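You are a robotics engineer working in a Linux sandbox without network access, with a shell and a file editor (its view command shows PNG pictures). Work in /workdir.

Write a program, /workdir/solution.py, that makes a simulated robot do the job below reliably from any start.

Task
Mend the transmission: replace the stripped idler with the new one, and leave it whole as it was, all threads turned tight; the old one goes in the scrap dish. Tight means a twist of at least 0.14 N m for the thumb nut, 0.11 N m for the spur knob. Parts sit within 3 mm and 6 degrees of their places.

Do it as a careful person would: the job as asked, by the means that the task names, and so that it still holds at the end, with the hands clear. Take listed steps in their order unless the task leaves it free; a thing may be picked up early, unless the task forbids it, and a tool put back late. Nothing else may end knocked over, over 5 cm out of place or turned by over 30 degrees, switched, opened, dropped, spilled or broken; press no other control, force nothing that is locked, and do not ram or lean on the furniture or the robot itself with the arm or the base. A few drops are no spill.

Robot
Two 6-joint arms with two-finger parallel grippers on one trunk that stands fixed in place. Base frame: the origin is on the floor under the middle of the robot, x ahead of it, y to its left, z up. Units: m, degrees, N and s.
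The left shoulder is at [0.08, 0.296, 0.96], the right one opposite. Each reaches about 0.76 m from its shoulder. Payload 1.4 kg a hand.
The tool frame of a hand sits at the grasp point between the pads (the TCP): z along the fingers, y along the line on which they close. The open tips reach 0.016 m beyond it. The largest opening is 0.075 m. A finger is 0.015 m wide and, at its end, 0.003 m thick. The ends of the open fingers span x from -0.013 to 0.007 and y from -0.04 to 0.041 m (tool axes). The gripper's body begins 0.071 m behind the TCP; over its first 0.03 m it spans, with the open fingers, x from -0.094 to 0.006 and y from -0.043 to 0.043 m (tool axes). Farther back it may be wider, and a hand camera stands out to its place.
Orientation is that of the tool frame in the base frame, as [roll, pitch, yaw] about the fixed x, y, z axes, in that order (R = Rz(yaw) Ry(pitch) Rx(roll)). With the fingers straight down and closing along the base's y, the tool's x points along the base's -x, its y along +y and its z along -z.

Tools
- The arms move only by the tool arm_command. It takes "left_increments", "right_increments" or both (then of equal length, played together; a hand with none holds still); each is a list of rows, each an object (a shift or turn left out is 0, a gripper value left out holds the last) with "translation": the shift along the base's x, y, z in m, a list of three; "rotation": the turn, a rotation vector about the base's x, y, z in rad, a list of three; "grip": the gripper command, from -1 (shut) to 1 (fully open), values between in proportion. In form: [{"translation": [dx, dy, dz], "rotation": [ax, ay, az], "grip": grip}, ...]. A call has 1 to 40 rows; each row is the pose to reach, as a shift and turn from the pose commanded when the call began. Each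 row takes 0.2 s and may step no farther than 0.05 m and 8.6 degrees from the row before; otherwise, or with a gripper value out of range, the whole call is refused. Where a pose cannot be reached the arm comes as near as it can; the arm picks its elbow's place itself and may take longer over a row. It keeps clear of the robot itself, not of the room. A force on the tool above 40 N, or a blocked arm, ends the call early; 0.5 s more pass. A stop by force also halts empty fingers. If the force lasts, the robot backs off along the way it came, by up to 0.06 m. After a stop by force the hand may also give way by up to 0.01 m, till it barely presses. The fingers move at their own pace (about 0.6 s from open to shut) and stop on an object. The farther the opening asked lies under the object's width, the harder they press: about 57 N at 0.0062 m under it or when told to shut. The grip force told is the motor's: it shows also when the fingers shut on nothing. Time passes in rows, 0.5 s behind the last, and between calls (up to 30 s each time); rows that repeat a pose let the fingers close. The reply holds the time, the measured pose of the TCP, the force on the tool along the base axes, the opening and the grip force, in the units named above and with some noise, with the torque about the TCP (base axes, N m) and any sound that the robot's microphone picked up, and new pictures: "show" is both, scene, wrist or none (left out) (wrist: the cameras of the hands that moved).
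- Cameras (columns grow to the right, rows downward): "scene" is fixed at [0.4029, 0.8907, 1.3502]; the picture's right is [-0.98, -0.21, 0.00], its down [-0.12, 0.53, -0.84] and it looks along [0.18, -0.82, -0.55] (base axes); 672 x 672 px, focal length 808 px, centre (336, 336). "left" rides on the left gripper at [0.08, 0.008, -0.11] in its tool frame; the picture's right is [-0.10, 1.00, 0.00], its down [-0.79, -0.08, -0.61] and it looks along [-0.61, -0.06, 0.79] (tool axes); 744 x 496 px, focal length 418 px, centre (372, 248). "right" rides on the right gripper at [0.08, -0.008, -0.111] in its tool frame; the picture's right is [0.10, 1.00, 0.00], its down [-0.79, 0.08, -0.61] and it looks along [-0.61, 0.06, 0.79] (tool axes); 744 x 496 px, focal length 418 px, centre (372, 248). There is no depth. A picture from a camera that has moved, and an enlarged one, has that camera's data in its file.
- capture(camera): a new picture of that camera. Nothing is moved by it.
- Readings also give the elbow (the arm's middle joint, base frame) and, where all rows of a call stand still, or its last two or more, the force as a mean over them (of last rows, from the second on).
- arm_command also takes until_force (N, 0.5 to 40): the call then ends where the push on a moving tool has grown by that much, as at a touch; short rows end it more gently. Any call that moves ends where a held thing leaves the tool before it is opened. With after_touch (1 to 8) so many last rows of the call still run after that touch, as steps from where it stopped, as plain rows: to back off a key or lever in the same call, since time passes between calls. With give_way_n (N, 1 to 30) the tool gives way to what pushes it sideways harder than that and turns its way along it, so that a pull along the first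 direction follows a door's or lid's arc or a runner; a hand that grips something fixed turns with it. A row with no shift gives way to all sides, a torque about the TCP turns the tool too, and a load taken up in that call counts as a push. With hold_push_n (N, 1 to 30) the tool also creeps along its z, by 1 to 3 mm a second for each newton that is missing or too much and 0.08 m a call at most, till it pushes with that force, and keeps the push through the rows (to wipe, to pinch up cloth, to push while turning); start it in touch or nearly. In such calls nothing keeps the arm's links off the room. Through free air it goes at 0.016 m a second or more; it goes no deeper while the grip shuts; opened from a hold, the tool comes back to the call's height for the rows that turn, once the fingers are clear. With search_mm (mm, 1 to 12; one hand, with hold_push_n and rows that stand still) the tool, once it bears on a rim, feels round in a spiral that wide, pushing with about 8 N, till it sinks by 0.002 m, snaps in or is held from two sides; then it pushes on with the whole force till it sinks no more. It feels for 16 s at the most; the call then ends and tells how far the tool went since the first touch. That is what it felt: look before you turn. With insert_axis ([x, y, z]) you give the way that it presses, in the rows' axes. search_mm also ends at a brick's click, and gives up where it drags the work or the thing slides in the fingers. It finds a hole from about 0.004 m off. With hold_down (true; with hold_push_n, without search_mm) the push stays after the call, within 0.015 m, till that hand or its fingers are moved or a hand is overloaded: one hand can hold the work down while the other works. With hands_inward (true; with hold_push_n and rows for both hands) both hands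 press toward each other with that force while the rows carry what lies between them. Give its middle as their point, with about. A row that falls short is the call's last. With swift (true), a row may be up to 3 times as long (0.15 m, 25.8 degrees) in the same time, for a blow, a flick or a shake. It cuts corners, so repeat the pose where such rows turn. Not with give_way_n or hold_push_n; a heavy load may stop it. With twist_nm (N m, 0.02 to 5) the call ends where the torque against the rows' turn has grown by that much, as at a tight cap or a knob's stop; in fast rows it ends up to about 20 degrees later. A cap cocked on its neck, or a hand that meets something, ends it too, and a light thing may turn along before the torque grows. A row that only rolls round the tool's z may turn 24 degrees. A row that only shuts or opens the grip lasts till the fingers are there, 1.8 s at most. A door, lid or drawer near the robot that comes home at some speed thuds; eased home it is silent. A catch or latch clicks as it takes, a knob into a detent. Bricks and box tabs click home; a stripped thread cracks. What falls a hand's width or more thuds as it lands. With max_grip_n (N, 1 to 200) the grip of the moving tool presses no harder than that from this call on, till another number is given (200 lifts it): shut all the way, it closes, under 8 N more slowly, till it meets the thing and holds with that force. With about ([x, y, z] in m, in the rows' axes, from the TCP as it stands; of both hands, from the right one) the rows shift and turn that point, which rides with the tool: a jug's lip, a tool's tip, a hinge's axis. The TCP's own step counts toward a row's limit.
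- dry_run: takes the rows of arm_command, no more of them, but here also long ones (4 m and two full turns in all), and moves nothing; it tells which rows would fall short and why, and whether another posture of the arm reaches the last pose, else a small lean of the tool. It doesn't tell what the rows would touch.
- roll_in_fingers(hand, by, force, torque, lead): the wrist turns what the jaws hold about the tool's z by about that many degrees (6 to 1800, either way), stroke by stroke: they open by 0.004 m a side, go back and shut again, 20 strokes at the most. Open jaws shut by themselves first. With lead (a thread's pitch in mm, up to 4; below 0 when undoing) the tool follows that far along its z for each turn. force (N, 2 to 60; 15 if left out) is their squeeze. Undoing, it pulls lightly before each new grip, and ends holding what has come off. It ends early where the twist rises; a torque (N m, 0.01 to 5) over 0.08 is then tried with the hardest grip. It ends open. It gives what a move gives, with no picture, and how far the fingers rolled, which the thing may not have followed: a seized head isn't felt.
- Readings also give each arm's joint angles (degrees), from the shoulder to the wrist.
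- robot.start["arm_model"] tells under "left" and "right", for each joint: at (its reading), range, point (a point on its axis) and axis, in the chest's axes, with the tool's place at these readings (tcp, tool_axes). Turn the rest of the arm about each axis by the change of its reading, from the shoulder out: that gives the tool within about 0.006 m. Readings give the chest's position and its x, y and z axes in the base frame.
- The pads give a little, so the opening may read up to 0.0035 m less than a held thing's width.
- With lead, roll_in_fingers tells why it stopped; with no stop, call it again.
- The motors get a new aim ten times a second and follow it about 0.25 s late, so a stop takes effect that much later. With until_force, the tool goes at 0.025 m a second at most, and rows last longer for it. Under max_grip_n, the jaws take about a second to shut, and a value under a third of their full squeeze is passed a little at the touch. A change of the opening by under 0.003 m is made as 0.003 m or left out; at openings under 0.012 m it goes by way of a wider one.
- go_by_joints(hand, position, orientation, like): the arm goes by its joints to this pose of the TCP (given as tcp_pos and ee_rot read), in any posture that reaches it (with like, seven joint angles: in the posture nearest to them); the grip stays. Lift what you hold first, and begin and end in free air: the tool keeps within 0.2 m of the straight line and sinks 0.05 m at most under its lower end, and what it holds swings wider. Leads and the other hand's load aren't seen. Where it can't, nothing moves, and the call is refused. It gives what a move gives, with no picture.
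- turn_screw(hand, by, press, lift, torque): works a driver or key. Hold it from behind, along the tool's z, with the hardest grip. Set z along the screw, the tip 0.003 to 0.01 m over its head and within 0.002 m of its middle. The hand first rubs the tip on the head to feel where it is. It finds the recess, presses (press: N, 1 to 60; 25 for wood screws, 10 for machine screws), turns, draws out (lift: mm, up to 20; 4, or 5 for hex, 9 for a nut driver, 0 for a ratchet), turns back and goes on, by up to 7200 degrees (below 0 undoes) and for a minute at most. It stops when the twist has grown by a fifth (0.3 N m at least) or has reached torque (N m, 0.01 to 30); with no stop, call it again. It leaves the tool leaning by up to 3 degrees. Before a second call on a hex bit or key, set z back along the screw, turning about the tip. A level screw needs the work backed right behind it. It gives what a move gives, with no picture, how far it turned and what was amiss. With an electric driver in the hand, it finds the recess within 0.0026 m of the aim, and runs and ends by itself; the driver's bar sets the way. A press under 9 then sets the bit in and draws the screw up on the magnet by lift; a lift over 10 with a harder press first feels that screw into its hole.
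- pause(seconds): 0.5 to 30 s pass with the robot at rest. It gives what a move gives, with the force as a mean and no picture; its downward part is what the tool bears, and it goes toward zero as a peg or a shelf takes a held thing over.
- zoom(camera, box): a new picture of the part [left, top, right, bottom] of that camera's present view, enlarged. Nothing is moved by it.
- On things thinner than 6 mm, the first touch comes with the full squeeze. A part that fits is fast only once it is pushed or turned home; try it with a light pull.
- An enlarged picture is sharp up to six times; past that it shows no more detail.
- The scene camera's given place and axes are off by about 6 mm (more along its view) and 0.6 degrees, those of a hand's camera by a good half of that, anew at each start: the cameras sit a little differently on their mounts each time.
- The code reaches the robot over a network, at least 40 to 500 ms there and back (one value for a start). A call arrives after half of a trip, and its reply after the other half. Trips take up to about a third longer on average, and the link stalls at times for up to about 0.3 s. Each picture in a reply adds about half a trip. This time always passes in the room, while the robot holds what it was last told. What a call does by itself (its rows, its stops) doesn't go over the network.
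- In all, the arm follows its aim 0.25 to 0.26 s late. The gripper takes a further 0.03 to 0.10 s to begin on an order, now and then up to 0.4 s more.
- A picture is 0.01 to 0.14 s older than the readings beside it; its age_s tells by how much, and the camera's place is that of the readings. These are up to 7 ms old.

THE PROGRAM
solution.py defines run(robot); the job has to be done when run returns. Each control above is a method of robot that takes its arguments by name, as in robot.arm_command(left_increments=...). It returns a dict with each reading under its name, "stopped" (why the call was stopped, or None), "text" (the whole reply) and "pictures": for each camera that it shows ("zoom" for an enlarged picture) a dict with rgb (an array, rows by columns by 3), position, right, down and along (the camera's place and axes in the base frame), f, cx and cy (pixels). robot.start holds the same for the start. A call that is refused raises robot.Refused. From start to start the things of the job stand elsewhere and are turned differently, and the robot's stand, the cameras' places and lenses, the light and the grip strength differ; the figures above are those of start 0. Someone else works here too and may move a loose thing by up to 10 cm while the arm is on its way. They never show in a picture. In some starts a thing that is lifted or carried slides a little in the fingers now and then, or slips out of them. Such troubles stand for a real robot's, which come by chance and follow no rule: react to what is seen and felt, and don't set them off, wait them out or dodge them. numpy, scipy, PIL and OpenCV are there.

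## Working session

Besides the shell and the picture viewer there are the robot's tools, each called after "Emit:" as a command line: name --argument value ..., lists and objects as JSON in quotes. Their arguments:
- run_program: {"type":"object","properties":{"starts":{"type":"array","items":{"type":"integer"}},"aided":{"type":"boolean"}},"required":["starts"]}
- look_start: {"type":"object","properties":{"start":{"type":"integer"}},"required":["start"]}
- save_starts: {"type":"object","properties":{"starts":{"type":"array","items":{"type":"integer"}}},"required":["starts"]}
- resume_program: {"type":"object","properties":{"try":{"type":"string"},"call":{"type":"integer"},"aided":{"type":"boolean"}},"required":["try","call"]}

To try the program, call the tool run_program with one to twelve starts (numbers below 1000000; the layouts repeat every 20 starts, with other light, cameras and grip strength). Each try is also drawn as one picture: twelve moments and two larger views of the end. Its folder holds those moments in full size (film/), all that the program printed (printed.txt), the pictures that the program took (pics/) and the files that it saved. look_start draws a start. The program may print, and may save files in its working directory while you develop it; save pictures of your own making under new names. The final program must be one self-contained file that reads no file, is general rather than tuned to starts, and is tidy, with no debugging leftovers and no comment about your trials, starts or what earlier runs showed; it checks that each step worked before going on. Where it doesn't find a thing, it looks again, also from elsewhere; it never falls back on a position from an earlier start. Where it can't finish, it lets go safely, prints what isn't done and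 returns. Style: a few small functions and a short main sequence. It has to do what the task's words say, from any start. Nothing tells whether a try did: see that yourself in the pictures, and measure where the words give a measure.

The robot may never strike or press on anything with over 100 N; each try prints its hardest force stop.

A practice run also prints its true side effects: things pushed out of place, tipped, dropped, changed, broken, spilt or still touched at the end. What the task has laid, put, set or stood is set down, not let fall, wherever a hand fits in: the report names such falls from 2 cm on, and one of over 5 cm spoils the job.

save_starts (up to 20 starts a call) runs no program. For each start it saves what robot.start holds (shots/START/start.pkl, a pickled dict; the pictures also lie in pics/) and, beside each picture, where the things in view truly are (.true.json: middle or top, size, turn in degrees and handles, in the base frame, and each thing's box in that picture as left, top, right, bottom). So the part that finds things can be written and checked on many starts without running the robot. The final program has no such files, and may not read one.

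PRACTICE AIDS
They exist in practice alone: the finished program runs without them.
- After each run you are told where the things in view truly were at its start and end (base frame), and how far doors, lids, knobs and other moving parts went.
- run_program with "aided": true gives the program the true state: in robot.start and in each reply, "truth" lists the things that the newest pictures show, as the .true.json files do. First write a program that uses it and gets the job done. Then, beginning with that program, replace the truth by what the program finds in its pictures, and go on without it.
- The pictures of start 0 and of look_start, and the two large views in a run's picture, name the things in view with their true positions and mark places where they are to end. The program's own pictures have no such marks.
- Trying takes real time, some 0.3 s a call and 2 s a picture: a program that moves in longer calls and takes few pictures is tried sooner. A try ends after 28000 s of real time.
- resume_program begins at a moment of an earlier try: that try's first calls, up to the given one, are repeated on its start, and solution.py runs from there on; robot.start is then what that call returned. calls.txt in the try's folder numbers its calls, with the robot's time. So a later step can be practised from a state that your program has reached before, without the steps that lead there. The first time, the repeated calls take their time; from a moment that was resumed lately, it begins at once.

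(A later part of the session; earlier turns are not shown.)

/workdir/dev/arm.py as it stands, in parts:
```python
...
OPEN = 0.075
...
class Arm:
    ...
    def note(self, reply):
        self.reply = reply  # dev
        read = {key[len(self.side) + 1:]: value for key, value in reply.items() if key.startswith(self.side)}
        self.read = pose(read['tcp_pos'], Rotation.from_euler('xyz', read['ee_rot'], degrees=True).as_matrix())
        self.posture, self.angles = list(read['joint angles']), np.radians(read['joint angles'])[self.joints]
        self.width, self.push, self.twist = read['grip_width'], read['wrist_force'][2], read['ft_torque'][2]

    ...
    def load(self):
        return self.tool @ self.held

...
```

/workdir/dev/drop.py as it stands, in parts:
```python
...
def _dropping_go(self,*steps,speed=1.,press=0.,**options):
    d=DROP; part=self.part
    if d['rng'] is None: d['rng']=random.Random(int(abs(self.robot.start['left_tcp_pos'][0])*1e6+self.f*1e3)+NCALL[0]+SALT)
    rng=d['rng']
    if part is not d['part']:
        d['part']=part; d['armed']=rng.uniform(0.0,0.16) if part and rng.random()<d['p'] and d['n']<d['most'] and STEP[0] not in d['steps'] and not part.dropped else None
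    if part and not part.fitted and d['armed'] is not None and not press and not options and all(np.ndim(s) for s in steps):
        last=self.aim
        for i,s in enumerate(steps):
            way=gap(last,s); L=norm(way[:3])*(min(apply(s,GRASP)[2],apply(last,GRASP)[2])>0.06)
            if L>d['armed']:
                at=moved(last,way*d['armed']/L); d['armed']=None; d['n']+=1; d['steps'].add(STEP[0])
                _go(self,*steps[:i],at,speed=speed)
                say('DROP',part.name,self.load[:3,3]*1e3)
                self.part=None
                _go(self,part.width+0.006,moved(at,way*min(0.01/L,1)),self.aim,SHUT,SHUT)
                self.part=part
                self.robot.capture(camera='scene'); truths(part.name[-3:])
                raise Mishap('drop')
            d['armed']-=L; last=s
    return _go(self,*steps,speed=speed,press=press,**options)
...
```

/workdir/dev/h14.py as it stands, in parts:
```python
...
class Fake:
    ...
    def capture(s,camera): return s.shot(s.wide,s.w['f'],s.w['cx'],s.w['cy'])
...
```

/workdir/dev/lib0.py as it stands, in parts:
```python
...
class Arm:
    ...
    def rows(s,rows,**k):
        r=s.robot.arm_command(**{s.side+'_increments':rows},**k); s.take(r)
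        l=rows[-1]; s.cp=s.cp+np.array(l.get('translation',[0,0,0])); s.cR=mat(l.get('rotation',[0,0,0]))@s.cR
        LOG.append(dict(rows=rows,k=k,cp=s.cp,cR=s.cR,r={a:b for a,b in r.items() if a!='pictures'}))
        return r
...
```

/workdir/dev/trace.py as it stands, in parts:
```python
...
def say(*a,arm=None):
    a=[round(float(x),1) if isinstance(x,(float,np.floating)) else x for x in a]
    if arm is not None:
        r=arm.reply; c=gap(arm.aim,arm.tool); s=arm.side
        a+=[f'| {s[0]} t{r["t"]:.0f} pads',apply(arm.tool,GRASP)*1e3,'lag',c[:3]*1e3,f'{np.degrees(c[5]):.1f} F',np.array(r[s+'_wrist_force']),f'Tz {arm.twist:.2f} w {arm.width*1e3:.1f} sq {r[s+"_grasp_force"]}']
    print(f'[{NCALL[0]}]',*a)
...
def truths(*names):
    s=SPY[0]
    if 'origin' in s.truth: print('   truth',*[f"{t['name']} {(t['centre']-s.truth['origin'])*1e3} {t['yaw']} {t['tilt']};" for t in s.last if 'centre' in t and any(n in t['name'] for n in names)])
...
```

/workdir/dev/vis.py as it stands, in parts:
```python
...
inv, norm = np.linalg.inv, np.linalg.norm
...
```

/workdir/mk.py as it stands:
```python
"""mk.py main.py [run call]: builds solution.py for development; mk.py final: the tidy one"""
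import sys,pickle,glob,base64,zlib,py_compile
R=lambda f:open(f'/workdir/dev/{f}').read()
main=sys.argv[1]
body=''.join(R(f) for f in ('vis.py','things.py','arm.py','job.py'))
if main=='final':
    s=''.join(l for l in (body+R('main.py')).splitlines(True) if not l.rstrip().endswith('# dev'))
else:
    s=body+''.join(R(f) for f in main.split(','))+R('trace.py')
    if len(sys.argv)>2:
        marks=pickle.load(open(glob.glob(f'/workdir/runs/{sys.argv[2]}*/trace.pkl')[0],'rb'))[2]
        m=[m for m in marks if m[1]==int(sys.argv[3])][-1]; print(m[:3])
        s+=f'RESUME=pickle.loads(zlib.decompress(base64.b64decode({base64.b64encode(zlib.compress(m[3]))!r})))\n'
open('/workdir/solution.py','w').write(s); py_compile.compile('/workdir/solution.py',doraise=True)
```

```bash
cd /workdir && grep -B6 -A3 "left the tool" runs/0[4-7]*/log.txt | grep -E "STOPPED|MISHAP" | grep MISHAP | cut -c1-40,150-260 | head -20; cat > dev/x26.py <<'E'

# ---- dev: lets the cover fall at a random moment of its ways, to practise the recovery
import random
SALT=1
DROP=dict(rng=None,left={},arm=None)
class Slippery:
    def __init__(s,r,arm): s.r=r; s.arm=arm
    def __getattr__(s,n): return getattr(s.r,n)
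    def arm_command(s,**k):
        arm,d=s.arm,DROP; part=arm.part; key=arm.side+'_increments'; rows=k[key]
        if d['rng'] is None:
            d['rng']=rng=random.Random(int(arm.f*1e3)+SALT); d['left']={8:rng.uniform(0.03,0.27),11:rng.uniform(0.02,0.38)}
        if isinstance(part,Cover) and not part.fitted and not part.dropped and STEP[0] in d['left'] and not any('grip' in r for r in rows):
            last=np.zeros(3)
            for i,r in enumerate(rows):
                d['left'][STEP[0]]-=norm(r['translation']-last); last=np.array(r['translation'])
                if d['left'][STEP[0]]<0 and i<36:
                    del d['left'][STEP[0]]
                    more=rows[i:i+3]; opened=2*(part.width+0.007)/OPEN-1
                    o=s.r.arm_command(**{key:rows[:i]+[{**m,'grip':opened} for m in more+more[-1:]][:3]+[{**more[-1],'grip':opened},{**more[-1],'grip':-1}]})
                    arm.note(o); say('DROP',part.name,arm.load[:3,3]*1e3); s.r.capture(camera='scene'); truths('cover')
                    return {**o,'stopped':'drop'}
            if STEP[0] in d['left']: pass
        return s.r.arm_command(**k)
def plan(bench,_plan=plan):
    for a in bench.arms: a.robot=Slippery(a.robot,a)
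    return _plan(bench)[:13]
E
python3 mk.py main.py,x26.py
```

```text
runs/040_start60/log.txt:[550] MISHAP th one | l t990 pads [-92.6 186.5 105.8] lag [0. 0. 0.] -0.0 F [-6.1 -0.9  0.1] Tz -0.09 w 14.7 sq 0.0
runs/040_start70/log.txt:[122] MISHAP th one | l t254 pads [ -3.8  31.6 100.6] lag [0. 0. 0.] 0.0 F [ 2.6 -1.  -1.4] Tz 0.03 w 0.0 sq 46.2
runs/040_start71/log.txt:[500] MISHAP th one | l t889 pads [-11.8  31.4 128.1] lag [0. 0. 0.] -0.0 F [-0.3  1.4 -0.5] Tz 0.00 w 0.0 sq 42.3
runs/041_start71/log.txt:[497] MISHAP th one | l t885 pads [-105.4  172.7  104.6] lag [0. 0. 0.] 0.0 F [ 0.1 -0.3 -0.3] Tz 0.00 w 0.0 sq 38.8
runs/047_start126/log.txt:[404] MISHAP td one | l t810 pads [-64.4 172.7 107.5] lag [0. 0. 0.] -0.0 F [3.  0.  0.7] Tz 0.03 w 0.0 sq 38.4
runs/048_start126/log.txt:[404] MISHAP td one | l t811 pads [-60.5 150.2 151.6] lag [0. 0. 0.] 0.0 F [-0.2 -0.6  0.5] Tz -0.01 w 0.0 sq 38.3
runs/052_start68/log.txt:[303] MISHAP th one | l t723 pads [ -1.7 289.3  46.7] lag [0. 0. 0.] -0.0 F [ 1.   0.2 -0.7] Tz 0.04 w 0.0 sq 39.0
runs/052_start68/log.txt:[397] MISHAP th one | l t903 pads [-12.4 289.9  83.9] lag [0. 0. 0.] -0.0 F [0.  0.2 0. ] Tz 0.03 w 0.0 sq 39.9
runs/052_start69/log.txt:[338] MISHAP th one | l t705 pads [ -0.8  90.6 194.1] lag [0. 0. 0.] -0.0 F [ 0.7 -0.7  0.1] Tz -0.03 w 0.0 sq 0.2
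runs/052_start70/log.txt:[370] MISHAP th one | l t757 pads [-51.1 195.1 145.7] lag [0. 0. 0.] 0.0 F [-5.8  1.4 -1.7] Tz -0.12 w 7.4 sq 0.1
runs/052_start70/log.txt-[373] MISHAP th-0.04 w 0.0 sq 0.1
runs/053_start64/log.txt:[333] MISHAP th one | l t760 pads [-48.7 200.6  48.4] lag [0. 0. 0.] -0.0 F [ 0.8  0.9 -0.9] Tz 0.01 w 0.0 sq 38.2
runs/053_start73/log.txt:[505] MISHAP th one | l t988 pads [-60.7 230.9  40.2] lag [0. 0. 0.] -0.0 F [0.  0.  0.1] Tz -0.01 w 0.0 sq 39.7
runs/055_start145/log.txt:[507] MISHAP td one | l t1038 pads [-35.1 236.8  40.3] lag [0. 0. 0.] -0.0 F [ 2.2  0.9 -0.8] Tz 0.04 w 0.0 sq 39.0
runs/057_start143/log.txt:[360] MISHAP td one | l t805 pads [-97.4 184.6 103.8] lag [0. 0. 0.] -0.0 F [2.3 1.1 1.3] Tz 0.02 w 0.0 sq 38.0
runs/058_start142/log.txt:[325] MISHAP td one | l t772 pads [-16.9 121.2  99.8] lag [0. 0. 0.] 0.0 F [ 0.6  0.2 -0.2] Tz -0.02 w 0.0 sq 39.1
runs/058_start143/log.txt:[398] MISHAP td one | l t866 pads [-95.  182.8 102.8] lag [0. 0. 0.] -0.0 F [-0.3 -0.2 -1.4] Tz 0.01 w 0.0 sq 38.6
```

Emit:
run_program --starts '[60,61,62,63,64,65,66,67,68,69]' --aided true

```text
start 60: the program ran to its end; ended at 1432 s after 714 calls; force stops 0; side effects: none; picture: runs/084_start60/film.png
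truly, at the start (base frame, m): idler middle [0.559, 0.036, 0.749], turned 127.0 degrees; transmission cover middle [0.56, 0.202, 0.775], turned -90.0 degrees; spur gear middle [0.56, 0.232, 0.796], turned -90.0 degrees; thumb nut middle [0.56, 0.272, 0.793], turned -90.0 degrees; thumb nut middle [0.56, 0.132, 0.793], turned -90.0 degrees; spur knob middle [0.56, 0.232, 0.81], turned -90.0 degrees; gear scrap top [0.528, -0.086, 0.744], turned -138.0 degrees; scrap dish middle [0.528, -0.086, 0.752], turned -138.0 degrees
truly, at the end (base frame, m): top gear middle [0.56, 0.232, 0.78], turned -91.0 degrees; transmission cover middle [0.561, 0.202, 0.775], turned -90.0 degrees; spur gear middle [0.457, 0.195, 0.747], turned -45.0 degrees; thumb nut middle [0.56, 0.272, 0.793], turned -55.0 degrees; thumb nut middle [0.411, 0.237, 0.747], turned -15.0 degrees; spur knob middle [0.456, 0.252, 0.747], turned -16.0 degrees; stripped idler middle [0.533, -0.081, 0.753], turned -39.0 degrees; gear scrap top [0.529, -0.086, 0.744], turned -138.0 degrees
[368] MISHAP the left arm drop 
[451] MISHAP the fingers missed the stripped idler 
[535] MISHAP the left arm drop

start 61: the program ran to its end; ended at 1317 s after 593 calls; force stops 0; side effects: none; picture: runs/084_start61/film.png
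truly, at the start (base frame, m): idler middle [0.286, 0.04, 0.749], turned -134.0 degrees; transmission cover middle [0.41, 0.102, 0.775], turned -90.0 degrees; spur gear middle [0.41, 0.132, 0.796], turned -90.0 degrees; thumb nut middle [0.41, 0.172, 0.793], turned -90.0 degrees; thumb nut middle [0.41, 0.032, 0.793], turned -90.0 degrees; spur knob middle [0.41, 0.132, 0.81], turned -90.0 degrees; gear scrap top [0.442, -0.207, 0.744], turned -76.0 degrees; scrap dish middle [0.442, -0.207, 0.752], turned -76.0 degrees; leaflet middle [0.712, 0.115, 0.873], turned -74.0 degrees
truly, at the end (base frame, m): top gear middle [0.41, 0.132, 0.78], turned -91.0 degrees; transmission cover middle [0.41, 0.101, 0.775], turned -90.0 degrees; spur gear middle [0.305, 0.209, 0.747], turned -45.0 degrees; thumb nut middle [0.41, 0.172, 0.793], turned -179.0 degrees; thumb nut middle [0.262, 0.152, 0.747], turned 166.0 degrees; spur knob middle [0.306, 0.151, 0.747], turned -148.0 degrees; stripped idler middle [0.446, -0.205, 0.753], turned -49.0 degrees; gear scrap top [0.442, -0.207, 0.744], turned -76.0 degrees; scrap dish middle [0.442, -0.207, 0.752], turned -76.0 degrees
[307] text: heard: thud
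[308] MISHAP the left arm drop 
[448] MISHAP the left arm drop

start 62: the program ran to its end; ended at 1252 s after 619 calls; force stops 0; side effects: none; picture: runs/084_start62/film.png
truly, at the start (base frame, m): idler middle [0.333, -0.038, 0.749], turned -23.0 degrees; transmission cover middle [0.51, 0.102, 0.775], turned -90.0 degrees; spur gear middle [0.51, 0.132, 0.796], turned -90.0 degrees; thumb nut middle [0.51, 0.172, 0.793], turned -90.0 degrees; thumb nut middle [0.51, 0.032, 0.793], turned -90.0 degrees; spur knob middle [0.51, 0.132, 0.81], turned -90.0 degrees; gear scrap top [0.525, -0.21, 0.744], turned -91.0 degrees; scrap dish middle [0.525, -0.21, 0.752], turned -91.0 degrees
truly, at the end (base frame, m): top gear middle [0.51, 0.132, 0.78], turned -90.0 degrees; transmission cover middle [0.511, 0.101, 0.775], turned -90.0 degrees; spur gear middle [0.407, 0.091, 0.747], turned -45.0 degrees; thumb nut middle [0.51, 0.172, 0.793], turned -39.0 degrees; thumb nut middle [0.359, 0.15, 0.747], turned -120.0 degrees; spur knob middle [0.407, 0.15, 0.747], turned -150.0 degrees; stripped idler middle [0.529, -0.212, 0.753], turned -64.0 degrees; gear scrap top [0.525, -0.21, 0.744], turned -91.0 degrees; scrap dish middle [0.525, -0.21, 0.752], turned -91.0 degrees
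[326] MISHAP the left arm drop 
[465] MISHAP the left arm drop

start 63: the program ran to its end; ended at 1295 s after 628 calls; force stops 0; side effects: none; picture: runs/084_start63/film.png
truly, at the start (base frame, m): idler middle [0.337, 0.302, 0.749], turned -113.0 degrees; transmission cover middle [0.51, 0.202, 0.775], turned -90.0 degrees; spur gear middle [0.51, 0.232, 0.796], turned -90.0 degrees; thumb nut middle [0.51, 0.272, 0.793], turned -90.0 degrees; thumb nut middle [0.51, 0.132, 0.793], turned -90.0 degrees; spur knob middle [0.51, 0.232, 0.81], turned -90.0 degrees; gear scrap top [0.498, -0.032, 0.744], turned 52.0 degrees; scrap dish middle [0.498, -0.032, 0.752], turned 52.0 degrees
truly, at the end (base frame, m): top gear middle [0.51, 0.232, 0.78], turned -90.0 degrees; transmission cover middle [0.51, 0.202, 0.775], turned -90.0 degrees; thumb nut middle [0.51, 0.272, 0.793], turned -49.0 degrees; spur knob middle [0.406, 0.252, 0.747], turned 0.0 degrees; stripped idler middle [0.501, -0.036, 0.753], turned -33.0 degrees; gear scrap top [0.498, -0.032, 0.744], turned 52.0 degrees
[340] MISHAP the left arm drop 
[465] MISHAP the left arm drop

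start 64: the program ran to its end; ended at 1347 s after 599 calls; force stops 0; side effects: none; picture: runs/084_start64/film.png
truly, at the start (base frame, m): idler middle [0.442, -0.056, 0.749], turned 21.0 degrees; transmission cover middle [0.41, 0.102, 0.775], turned -90.0 degrees; spur gear middle [0.41, 0.132, 0.796], turned -90.0 degrees; thumb nut middle [0.41, 0.172, 0.793], turned -90.0 degrees; thumb nut middle [0.41, 0.032, 0.793], turned -90.0 degrees; spur knob middle [0.41, 0.132, 0.81], turned -90.0 degrees; gear scrap top [0.579, -0.105, 0.744], turned -120.0 degrees; scrap dish middle [0.579, -0.105, 0.752], turned -120.0 degrees; leaflet middle [0.68, 0.212, 0.873], turned -84.0 degrees
truly, at the end (base frame, m): top gear middle [0.41, 0.132, 0.78], turned -93.0 degrees; transmission cover middle [0.41, 0.101, 0.775], turned -90.0 degrees; spur gear middle [0.303, 0.087, 0.747], turned -74.0 degrees; thumb nut middle [0.41, 0.172, 0.793], turned -39.0 degrees; thumb nut middle [0.26, 0.138, 0.747], turned 150.0 degrees; spur knob middle [0.306, 0.151, 0.747], turned -179.0 degrees; stripped idler middle [0.59, -0.105, 0.753], turned -62.0 degrees; gear scrap top [0.58, -0.105, 0.744], turned -120.0 degrees
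[304] text: heard: thud
[305] MISHAP the left arm drop 
[450] MISHAP the left arm drop

start 65: the program ran to its end; ended at 1448 s after 619 calls; force stops 0; side effects: none; picture: runs/084_start65/film.png
truly, at the start (base frame, m): idler middle [0.53, 0.12, 0.749], turned -153.0 degrees; transmission cover middle [0.46, 0.252, 0.775], turned -90.0 degrees; spur gear middle [0.46, 0.282, 0.796], turned -90.0 degrees; thumb nut middle [0.46, 0.322, 0.793], turned -90.0 degrees; thumb nut middle [0.46, 0.182, 0.793], turned -90.0 degrees; spur knob middle [0.46, 0.282, 0.81], turned -90.0 degrees; gear scrap top [0.54, -0.082, 0.744], turned -63.0 degrees; scrap dish middle [0.54, -0.082, 0.752], turned -63.0 degrees; leaflet middle [0.718, 0.314, 0.873], turned -81.0 degrees
truly, at the end (base frame, m): top gear middle [0.46, 0.282, 0.78], turned -90.0 degrees; transmission cover middle [0.459, 0.252, 0.775], turned -90.0 degrees; spur gear middle [0.355, 0.237, 0.747], turned -45.0 degrees; thumb nut middle [0.46, 0.322, 0.793], turned -40.0 degrees; spur knob middle [0.357, 0.302, 0.747], turned 0.0 degrees; stripped idler middle [0.542, -0.079, 0.753], turned -49.0 degrees; gear scrap top [0.54, -0.082, 0.744], turned -63.0 degrees
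[311] MISHAP the left arm drop 
[477] MISHAP the left arm drop

start 66: the program ran to its end; ended at 1348 s after 546 calls; force stops 0; side effects: none; picture: runs/084_start66/film.png
truly, at the start (base frame, m): idler middle [0.305, -0.043, 0.749], turned -52.0 degrees; transmission cover middle [0.41, 0.102, 0.775], turned -90.0 degrees; spur gear middle [0.41, 0.132, 0.796], turned -90.0 degrees; thumb nut middle [0.41, 0.172, 0.793], turned -90.0 degrees; thumb nut middle [0.41, 0.032, 0.793], turned -90.0 degrees; spur knob middle [0.41, 0.132, 0.81], turned -90.0 degrees; gear scrap top [0.469, -0.237, 0.744], turned -57.0 degrees; leaflet middle [0.615, 0.226, 0.873], turned -88.0 degrees; scrap dish middle [0.469, -0.237, 0.752], turned -57.0 degrees
truly, at the end (base frame, m): top gear middle [0.41, 0.132, 0.78], turned -90.0 degrees; transmission cover middle [0.409, 0.103, 0.775], turned -90.0 degrees; spur gear middle [0.305, 0.09, 0.747], turned -61.0 degrees; thumb nut middle [0.41, 0.172, 0.793], turned -36.0 degrees; thumb nut middle [0.26, 0.139, 0.747], turned -62.0 degrees; spur knob middle [0.306, 0.152, 0.747], turned -31.0 degrees; stripped idler middle [0.473, -0.239, 0.753], turned -64.0 degrees; gear scrap top [0.47, -0.237, 0.744], turned -57.0 degrees; scrap dish middle [0.47, -0.237, 0.752], turned -57.0 degrees; leaflet middle [0.615, 0.226, 0.873], turned -88.0 degrees
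[282] text: heard: thud
[283] MISHAP the left arm drop 
[412] MISHAP the left arm drop

start 67: the program ran to its end; ended at 1313 s after 535 calls; force stops 0; side effects: none; picture: runs/084_start67/film.png
truly, at the start (base frame, m): idler middle [0.324, -0.003, 0.749], turned 34.0 degrees; transmission cover middle [0.36, 0.152, 0.775], turned -90.0 degrees; spur gear middle [0.36, 0.182, 0.796], turned -90.0 degrees; thumb nut middle [0.36, 0.222, 0.793], turned -90.0 degrees; thumb nut middle [0.36, 0.082, 0.793], turned -90.0 degrees; spur knob middle [0.36, 0.182, 0.81], turned -90.0 degrees; gear scrap top [0.462, -0.045, 0.744], turned -99.0 degrees; scrap dish middle [0.462, -0.045, 0.752], turned -99.0 degrees; leaflet middle [0.639, 0.171, 0.873], turned -87.0 degrees
truly, at the end (base frame, m): top gear middle [0.36, 0.182, 0.78], turned -90.0 degrees; transmission cover middle [0.36, 0.152, 0.775], turned -90.0 degrees; spur gear middle [0.255, 0.141, 0.747], turned -90.0 degrees; thumb nut middle [0.36, 0.222, 0.793], turned -36.0 degrees; thumb nut middle [0.258, 0.293, 0.747], turned 166.0 degrees; spur knob middle [0.255, 0.203, 0.747], turned 166.0 degrees; stripped idler middle [0.465, -0.049, 0.753], turned -30.0 degrees; gear scrap top [0.462, -0.045, 0.744], turned -99.0 degrees
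[275] text: heard: thud
[276] MISHAP the left arm drop 
[382] MISHAP the left arm drop

start 68: the program ran to its end; ended at 1288 s after 542 calls; force stops 0; side effects: none; picture: runs/084_start68/film.png
truly, at the start (base frame, m): idler middle [0.283, 0.011, 0.749], turned 175.0 degrees; transmission cover middle [0.41, 0.202, 0.775], turned -90.0 degrees; spur gear middle [0.41, 0.232, 0.796], turned -90.0 degrees; thumb nut middle [0.41, 0.272, 0.793], turned -90.0 degrees; thumb nut middle [0.41, 0.132, 0.793], turned -90.0 degrees; spur knob middle [0.41, 0.232, 0.81], turned -90.0 degrees; gear scrap top [0.4, 0.007, 0.744], turned -24.0 degrees; scrap dish middle [0.4, 0.007, 0.752], turned -24.0 degrees; leaflet middle [0.627, 0.219, 0.873], turned -85.0 degrees
truly, at the end (base frame, m): top gear middle [0.41, 0.232, 0.78], turned -91.0 degrees; transmission cover middle [0.41, 0.202, 0.775], turned -90.0 degrees; spur gear middle [0.305, 0.19, 0.747], turned -61.0 degrees; thumb nut middle [0.41, 0.272, 0.793], turned -43.0 degrees; thumb nut middle [0.261, 0.254, 0.747], turned 165.0 degrees; spur knob middle [0.307, 0.253, 0.747], turned -165.0 degrees; stripped idler middle [0.404, 0.002, 0.753], turned -33.0 degrees; gear scrap top [0.401, 0.006, 0.744], turned -24.0 degrees; leaflet middle [0.627, 0.219, 0.873], turned -85.0 degrees
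[286] text: heard: thud
[287] MISHAP the left arm drop 
[403] MISHAP the left arm drop

start 69: the program ran to its end; ended at 1201 s after 550 calls; force stops 0; side effects: none; picture: runs/084_start69/film.png
truly, at the start (base frame, m): idler middle [0.394, 0.073, 0.749], turned -170.0 degrees; transmission cover middle [0.41, 0.202, 0.775], turned -90.0 degrees; spur gear middle [0.41, 0.232, 0.796], turned -90.0 degrees; thumb nut middle [0.41, 0.272, 0.793], turned -90.0 degrees; thumb nut middle [0.41, 0.132, 0.793], turned -90.0 degrees; spur knob middle [0.41, 0.232, 0.81], turned -90.0 degrees; gear scrap top [0.357, -0.076, 0.744], turned 175.0 degrees; scrap dish middle [0.357, -0.076, 0.752], turned 175.0 degrees; leaflet middle [0.653, 0.194, 0.873], turned -89.0 degrees
truly, at the end (base frame, m): top gear middle [0.41, 0.232, 0.78], turned -91.0 degrees; transmission cover middle [0.41, 0.202, 0.775], turned -90.0 degrees; spur gear middle [0.303, 0.19, 0.747], turned -76.0 degrees; thumb nut middle [0.41, 0.272, 0.793], turned -36.0 degrees; thumb nut middle [0.26, 0.236, 0.747], turned -62.0 degrees; spur knob middle [0.307, 0.252, 0.747], turned -47.0 degrees; stripped idler middle [0.359, -0.08, 0.753], turned -34.0 degrees; gear scrap top [0.357, -0.076, 0.744], turned 175.0 degrees; scrap dish middle [0.357, -0.076, 0.752], turned 175.0 degrees
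[287] MISHAP the left arm drop 
[398] MISHAP the left arm drop
```

```bash
cd /workdir && grep -vE "^\[[0-9]+\] #" runs/084_start60/log.txt | awk -F'[][]' '$2>=360 && $2<=475' | cut -c1-200; grep -h "DROP" -A1 runs/084*/log.txt | grep -v "^--" | paste - - | cut -c1-150; sed -i 's/^SALT=3/SALT=7/' dev/drop.py; python3 - <<'E'
s=open('/workdir/dev/drop.py').read()
s=s.replace("if part and rng.random()<d['p']","if part and not part.oblong and rng.random()<d['p']").replace("p=0.25","p=0.2").replace("most=3","most=2")
open('/workdir/dev/drop2.py','w').write(s)
E
python3 mk.py main.py,drop2.py
```

```text
[364] grip cover | l t767 pads [-0.9 -0.9 37.5] lag [-0.9 -2.   1. ] 0.1 F [-0.5 -0.8  0.9] Tz 0.03 w 54.5 sq 44.4
[366] == holding cover
[367] DROP cover [-92.4 212.7  88.3]
[368] MISHAP the left arm drop | l t777 pads [-91.5 212.9 100.7] lag [0. 0. 0.] -0.0 F [ 0.   0.5 -0.6] Tz -0.05 w 0.0 sq 20.7
[374] == recovered
[380] fits [-69.  171.9  11. ] 1 134; [-69.2 171.9  11.2] 1 134; [-69.1 171.9  11.1] 1 133; [-69.  171.9  10.9] 1 132; [-68.8 171.8  10.7] 1 114;
[380] found cover [-73.9 173.2   0.7] 72.8 1.2 err [ 0.3 -0.6  1.2] yaw -17.0 tilt 0
[381] hollow 98.8
[381] pick cover left 30 -17.2
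[383] seen cover [-0.2 -1.6  0.9  0.1  0.2 -0.1] err [-0.1 -2.4  1.4] yaw -17.0 tilt 0
[392] grip cover | l t858 pads [-74.5 170.8  13. ] lag [ 0.5 -0.5  1.1] 0.2 F [-0.3 -0.3 -0.1] Tz 0.02 w 54.5 sq 45.2
[393] == holding cover
[395] in hand cover [-0.6  0.1 -0.3  0.   0.5  0.1] err [0.6 0.  1.3] yaw 15.0 tilt 1
[396] park cover [-90. 245.   0.] 15.0 108.0
[404] down cover [-88.6 245.1   1.2] [11.8  7.8  4.3  1.3  1.1  1.   0.7] | l t870 pads [-88.3 244.9  13.6] lag [1.3 0.  3. ] -0.0 F [0.6 0.6 1.6] Tz -0.03 w 54.5 sq 44.7
[406] == step 9
[408] found scrap dish [ -29.7 -302.6    0. ] -47.5 0.0 err [  2.3 -14.6   0.5] yaw -138.0 tilt 0
[408] take hold stripped idler 25 [-87]
[411] height stripped idler 0.2 [-0.1 -0.1  0.2]
[421] grip stripped idler | l t891 pads [-1.3  5.3 40.2] lag [-0.3  0.2  2.5] 0.1 F [-3.3  0.4  0.8] Tz 0.00 w 13.8 sq 45.7
[425] in hand stripped idler [ 2.3 -1.3 -0.1 -0.2 -0.   0.5] err [ 1.9 -5.9  4. ] yaw -33.0 tilt 0
[426] park stripped idler [-165. -145.    0.] -30.0 50.9
[434] down stripped idler [-160.6 -145.     1.5] [14.2 10.9  6.9  2.1  0.9  0.6  0.4] | l t907 pads [-161.7 -144.4   19.6] lag [4.2 0.3 3.6] -0.0 F [ 3.9 -3.9 -1.3] Tz 0.04 w 13.8 sq 45.7
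[436] pick stripped idler right 20 30.0
[439] seen stripped idler [-2.7 -2.5 -3.1 -0.   0.4  0. ] err [20.7 36.5 -3.6] yaw -30.0 tilt 0
[451] grip stripped idler | r t930 pads [-164.3 -147.5    6.9] lag [ 0.4 -0.4  0.2] -0.1 F [-1.1 -1.4 -0.1] Tz 0.00 w 0.0 sq 6.9
[451] MISHAP the fingers missed the stripped idler | r t930 pads [-164.3 -147.5    6.9] lag [ 0.4 -0.4  0.2] -0.1 F [-1.1 -1.4 -0.1] Tz 0.00 w 0.0 sq 6.9
[457] == recovered
[459] found scrap dish [ -29.9 -284.9    0. ] -48.9 0.0 err [2.1 3.1 0.5] yaw -138.0 tilt 0
[459] pick stripped idler right 20 30.0
[464] found stripped idler [-204.3 -221.1    0. ] 63.9 0.0 err [ 1.7 -1.1  0.5] yaw -25.0 tilt 0
[464] pick stripped idler right 20 30.0
[466] seen stripped idler [ 4.4  0.1 -2.   0.   0.2 -5.2] err [ 6.1 -1.  -1.5] yaw -25.0 tilt 0
[471] grip stripped idler | r t954 pads [-198.9 -220.1   16. ] lag [1.  0.8 1.9] 0.1 F [0.1 0.4 1.5] Tz 0.04 w 13.8 sq 46.4
[472] == holding stripped idler
[474] in hand stripped idler [-0.   0.3  0.   1.   0.2  0.2] err [ 5.5 -1.3 -2. ] yaw -40.0 tilt 1
[475] dish 1.0 [ 1.4 -0.6 -3.9]
[367] DROP cover [-92.4 212.7  88.3]	   truth transmission cover [-74. 174.  10.] -17.0 0;
[534] DROP cover [-90.4 234.1  89.8]	   truth transmission cover [-94. 248.  10.] 17.0 0;
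[307] DROP cover [-30.8 213.6  61.1]	   truth transmission cover [-24. 179.  10.] -17.0 0;
[447] DROP cover [-63.3 218.6  91.5]	   truth transmission cover [-64. 235.  10.] -3.0 0;
[325] DROP cover [-136.1  198.2   91.9]	   truth transmission cover [-107.  152.   10.] -31.0 0;
[464] DROP cover [-117.8  218.9   89.8]	   truth transmission cover [-125.  238.   10.] -5.0 0;
[339] DROP cover [-90.8 213.9  91.4]	   truth transmission cover [-70. 168.  10.] -21.0 0;
[464] DROP cover [-104.6  218.3   90.8]	   truth transmission cover [-111.  232.   10.] 14.0 0;
[304] DROP cover [-92.9 191.1  92.2]	   truth transmission cover [-73. 156.  10.] 18.0 0;
[449] DROP cover [-102.2  204.8   91.5]	   truth transmission cover [-108.  214.   10.] 45.0 0;
[310] DROP cover [-117.6  173.6   93.2]	   truth transmission cover [-86. 132.  10.] 24.0 0;
[476] DROP cover [-127.1 -139.2   91.3]	   truth transmission cover [-142. -157.   10.] -27.0 0;
[282] DROP cover [-98.6 201.6  90.2]	   truth transmission cover [-82. 163.  10.] -1.0 0;
[411] DROP cover [-104.6  205.7   90.1]	   truth transmission cover [-108.  215.   10.] 32.0 0;
[275] DROP cover [-15.7 213.2  59. ]	   truth transmission cover [-19. 206.  10.] -4.0 0;
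[381] DROP cover [-18.6 202.4  90.4]	   truth transmission cover [-16. 217.  10.] 15.0 0;
[286] DROP cover [-98.5 201.3  93.3]	   truth transmission cover [-92. 181.  10.] 14.0 0;
[402] DROP cover [-10.6 248.2  91.3]	   truth transmission cover [ -6. 260.  10.] 16.0 0;
[286] DROP cover [-98.5 200.9  91.3]	   truth transmission cover [-82. 159.  10.] 10.0 0;
[397] DROP cover [-106.   205.6   89.8]	   truth transmission cover [-107.  216.   10.] 47.0 0;
```

Emit:
run_program --starts '[70,71,72,73,74,75,76,77]' --aided true

```text
start 70: the program ran to its end; ended at 1896 s after 946 calls; force stops 0; side effects: none; picture: runs/085_start70/film.png
truly, at the start (base frame, m): idler middle [0.545, -0.096, 0.749], turned -59.0 degrees; transmission cover middle [0.51, 0.052, 0.775], turned -90.0 degrees; spur gear middle [0.51, 0.082, 0.796], turned -90.0 degrees; thumb nut middle [0.51, 0.122, 0.793], turned -90.0 degrees; spur knob middle [0.51, 0.082, 0.81], turned -90.0 degrees; gear scrap top [0.534, -0.265, 0.744], turned -66.0 degrees; scrap dish middle [0.534, -0.265, 0.752], turned -66.0 degrees
truly, at the end (base frame, m): transmission cover middle [0.51, 0.051, 0.775], turned -90.0 degrees; spur gear middle [0.51, 0.082, 0.796], turned -89.0 degrees; thumb nut middle [0.51, 0.122, 0.793], turned -37.0 degrees; thumb nut middle [0.51, -0.018, 0.793], turned -97.0 degrees; spur knob middle [0.51, 0.082, 0.81], turned -149.0 degrees; stripped idler middle [0.537, -0.266, 0.753], turned -61.0 degrees; gear scrap top [0.534, -0.265, 0.744], turned -66.0 degrees; scrap dish middle [0.534, -0.265, 0.752], turned -66.0 degrees
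[470] MISHAP the left arm stopped in row 5 (left hand): the held thing left the tool; the commanded

start 71: the program ran to its end; ended at 1798 s after 919 calls; force stops 0; side effects: none; picture: runs/085_start71/film.png
truly, at the start (base frame, m): idler middle [0.611, -0.004, 0.749], turned -132.0 degrees; transmission cover middle [0.56, 0.152, 0.775], turned -90.0 degrees; spur gear middle [0.56, 0.182, 0.796], turned -90.0 degrees; thumb nut middle [0.56, 0.222, 0.793], turned -90.0 degrees; thumb nut middle [0.56, 0.082, 0.793], turned -90.0 degrees; spur knob middle [0.56, 0.182, 0.81], turned -90.0 degrees; gear scrap top [0.502, -0.125, 0.744], turned -103.0 degrees; scrap dish middle [0.502, -0.125, 0.752], turned -103.0 degrees
truly, at the end (base frame, m): transmission cover middle [0.56, 0.152, 0.775], turned -90.0 degrees; spur gear middle [0.56, 0.182, 0.796], turned -89.0 degrees; thumb nut middle [0.56, 0.222, 0.793], turned -47.0 degrees; thumb nut middle [0.56, 0.082, 0.793], turned -113.0 degrees; spur knob middle [0.56, 0.182, 0.81], turned -30.0 degrees; stripped idler middle [0.507, -0.123, 0.753], turned -46.0 degrees; gear scrap top [0.502, -0.125, 0.744], turned -103.0 degrees; scrap dish middle [0.502, -0.125, 0.752], turned -103.0 degrees
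[411] MISHAP drop

start 72: the program ran to its end; ended at 2127 s after 977 calls; force stops 0; side effects: none; picture: runs/085_start72/film.png
truly, at the start (base frame, m): idler middle [0.247, 0.083, 0.749], turned -60.0 degrees; transmission cover middle [0.41, 0.202, 0.775], turned -90.0 degrees; spur gear middle [0.41, 0.232, 0.796], turned -90.0 degrees; thumb nut middle [0.41, 0.272, 0.793], turned -90.0 degrees; thumb nut middle [0.41, 0.132, 0.793], turned -90.0 degrees; spur knob middle [0.41, 0.232, 0.81], turned -90.0 degrees; gear scrap top [0.389, -0.059, 0.744], turned -88.0 degrees; scrap dish middle [0.389, -0.059, 0.752], turned -88.0 degrees
truly, at the end (base frame, m): transmission cover middle [0.409, 0.202, 0.775], turned -90.0 degrees; spur gear middle [0.409, 0.232, 0.796], turned -148.0 degrees; thumb nut middle [0.41, 0.272, 0.793], turned -62.0 degrees; thumb nut middle [0.41, 0.132, 0.793], turned -34.0 degrees; spur knob middle [0.41, 0.232, 0.81], turned -30.0 degrees; stripped idler middle [0.394, -0.065, 0.753], turned -85.0 degrees; gear scrap top [0.389, -0.059, 0.744], turned -88.0 degrees
[121] MISHAP drop 
[320] MISHAP the left arm stopped in row 7 (left hand): the held thing left the tool; the commanded 
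[345] MISHAP? not made out in hand cover
[404] MISHAP drop 
[431] MISHAP? not made out in hand stripped idler
[457] MISHAP? not made out in hand stripped idler
[584] MISHAP the left arm stopped in row 1 (left hand): the held thing left the tool; the commanded

start 73: the program ran to its end; ended at 2140 s after 1176 calls; force stops 0; side effects: none; picture: runs/085_start73/film.png
truly, at the start (base frame, m): idler middle [0.301, 0.028, 0.749], turned -29.0 degrees; transmission cover middle [0.51, 0.052, 0.775], turned -90.0 degrees; spur gear middle [0.51, 0.082, 0.796], turned -90.0 degrees; thumb nut middle [0.51, 0.122, 0.793], turned -90.0 degrees; thumb nut middle [0.51, -0.018, 0.793], turned -90.0 degrees; spur knob middle [0.51, 0.082, 0.81], turned -90.0 degrees; gear scrap top [0.392, -0.148, 0.744], turned -89.0 degrees; scrap dish middle [0.392, -0.148, 0.752], turned -89.0 degrees; leaflet middle [0.709, 0.022, 0.873], turned -78.0 degrees
truly, at the end (base frame, m): transmission cover middle [0.51, 0.052, 0.775], turned -90.0 degrees; spur gear middle [0.51, 0.082, 0.796], turned -88.0 degrees; thumb nut middle [0.51, 0.122, 0.793], turned -61.0 degrees; thumb nut middle [0.51, -0.018, 0.793], turned -4.0 degrees; spur knob middle [0.51, 0.082, 0.81], turned -140.0 degrees; stripped idler middle [0.393, -0.145, 0.753], turned -29.0 degrees; gear scrap top [0.392, -0.148, 0.744], turned -89.0 degrees; scrap dish middle [0.392, -0.148, 0.752], turned -89.0 degrees
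[356] MISHAP drop 
[382] MISHAP? not made out in hand right thumb nut
[420] MISHAP? not made out in hand right thumb nut
[532] MISHAP drop 
[680] MISHAP the left arm stopped in row 1 (left hand): the held thing left the tool; the commanded

start 74: the program ran to its end; ended at 1689 s after 869 calls; force stops 0; side effects: none; picture: runs/085_start74/film.png
truly, at the start (base frame, m): idler middle [0.485, -0.082, 0.749], turned -120.0 degrees; transmission cover middle [0.51, 0.202, 0.775], turned -90.0 degrees; spur gear middle [0.51, 0.232, 0.796], turned -90.0 degrees; thumb nut middle [0.51, 0.272, 0.793], turned -90.0 degrees; thumb nut middle [0.51, 0.132, 0.793], turned -90.0 degrees; spur knob middle [0.51, 0.232, 0.81], turned -90.0 degrees; gear scrap top [0.647, -0.078, 0.744], turned -55.0 degrees; leaflet middle [0.697, 0.335, 0.873], turned -79.0 degrees
truly, at the end (base frame, m): transmission cover middle [0.511, 0.202, 0.775], turned -90.0 degrees; spur gear middle [0.511, 0.232, 0.796], turned -88.0 degrees; thumb nut middle [0.51, 0.272, 0.793], turned -172.0 degrees; thumb nut middle [0.51, 0.132, 0.793], turned -175.0 degrees; spur knob middle [0.51, 0.232, 0.81], turned -28.0 degrees; stripped idler middle [0.653, -0.081, 0.753], turned -49.0 degrees; gear scrap top [0.647, -0.078, 0.744], turned -55.0 degrees
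[196] MISHAP drop 
[220] MISHAP? not made out in hand left thumb nut

start 75: the program ran to its end; ended at 905 s after 369 calls; force stops 0; side effects: none; picture: runs/085_start75/film.png
truly, at the start (base frame, m): idler middle [0.319, 0.121, 0.749], turned 6.0 degrees; transmission cover middle [0.41, 0.252, 0.775], turned -90.0 degrees; spur gear middle [0.41, 0.282, 0.796], turned -90.0 degrees; thumb nut middle [0.41, 0.322, 0.793], turned -90.0 degrees; thumb nut middle [0.41, 0.182, 0.793], turned -90.0 degrees; spur knob middle [0.41, 0.282, 0.81], turned -90.0 degrees; gear scrap top [0.341, -0.007, 0.744], turned -100.0 degrees; scrap dish middle [0.341, -0.007, 0.752], turned -100.0 degrees; leaflet middle [0.669, 0.292, 0.873], turned -109.0 degrees
truly, at the end (base frame, m): top gear middle [0.41, 0.282, 0.78], turned -89.0 degrees; idler middle [0.319, 0.121, 0.749], turned 6.0 degrees; transmission cover middle [0.41, 0.252, 0.775], turned -90.0 degrees; spur gear middle [0.306, 0.239, 0.747], turned -60.0 degrees; thumb nut middle [0.39, 0.177, 0.758], turned 1.0 degrees; spur knob middle [0.308, 0.302, 0.747], turned -35.0 degrees; gear scrap top [0.341, -0.007, 0.744], turned -100.0 degrees; leaflet middle [0.669, 0.292, 0.873], turned -109.0 degrees
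[269] MISHAP drop 
[294] MISHAP the right thumb nut is out of reach 
[305] MISHAP the right thumb nut is out of reach 
[326] MISHAP the right thumb nut is out of reach 
[340] MISHAP the right thumb nut is out of reach 
[351] MISHAP the right thumb nut is out of reach 
[362] MISHAP the right thumb nut is out of reach 
FAILED at step 7

start 76: the program ran to its end; ended at 2232 s after 934 calls; force stops 0; side effects: none; picture: runs/085_start76/film.png
truly, at the start (base frame, m): idler middle [0.637, 0.087, 0.749], turned -51.0 degrees; transmission cover middle [0.51, 0.202, 0.775], turned -90.0 degrees; spur gear middle [0.51, 0.232, 0.796], turned -90.0 degrees; thumb nut middle [0.51, 0.272, 0.793], turned -90.0 degrees; thumb nut middle [0.51, 0.132, 0.793], turned -90.0 degrees; spur knob middle [0.51, 0.232, 0.81], turned -90.0 degrees; gear scrap top [0.422, -0.015, 0.744], turned -148.0 degrees; scrap dish middle [0.422, -0.015, 0.752], turned -148.0 degrees
truly, at the end (base frame, m): transmission cover middle [0.51, 0.202, 0.775], turned -90.0 degrees; spur gear middle [0.51, 0.232, 0.796], turned -89.0 degrees; thumb nut middle [0.51, 0.272, 0.793], turned -60.0 degrees; thumb nut middle [0.51, 0.132, 0.793], turned 37.0 degrees; spur knob middle [0.51, 0.232, 0.81], turned 78.0 degrees; stripped idler middle [0.427, -0.018, 0.753], turned -33.0 degrees; gear scrap top [0.422, -0.015, 0.744], turned -148.0 degrees
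[290] MISHAP drop 
[314] MISHAP? not made out in hand right thumb nut
[737] MISHAP drop 
[777] MISHAP? not made out in hand spur knob
[810] MISHAP? not made out in hand spur knob

start 77: the program ran to its end; ended at 1571 s after 728 calls; force stops 0; side effects: none; picture: runs/085_start77/film.png
truly, at the start (base frame, m): idler middle [0.475, -0.024, 0.749], turned 135.0 degrees; transmission cover middle [0.41, 0.152, 0.775], turned -90.0 degrees; spur gear middle [0.41, 0.182, 0.796], turned -90.0 degrees; thumb nut middle [0.41, 0.222, 0.793], turned -90.0 degrees; thumb nut middle [0.41, 0.082, 0.793], turned -90.0 degrees; spur knob middle [0.41, 0.182, 0.81], turned -90.0 degrees; gear scrap top [0.33, -0.097, 0.744], turned -86.0 degrees; scrap dish middle [0.33, -0.097, 0.752], turned -86.0 degrees; leaflet middle [0.705, 0.117, 0.873], turned -101.0 degrees
truly, at the end (base frame, m): transmission cover middle [0.41, 0.153, 0.775], turned -90.0 degrees; spur gear middle [0.41, 0.182, 0.796], turned -88.0 degrees; thumb nut middle [0.41, 0.222, 0.793], turned -33.0 degrees; thumb nut middle [0.41, 0.082, 0.793], turned -38.0 degrees; spur knob middle [0.41, 0.182, 0.81], turned -14.0 degrees; stripped idler middle [0.333, -0.103, 0.753], turned -47.0 degrees; gear scrap top [0.33, -0.097, 0.744], turned -86.0 degrees; scrap dish middle [0.33, -0.097, 0.752], turned -86.0 degrees
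```

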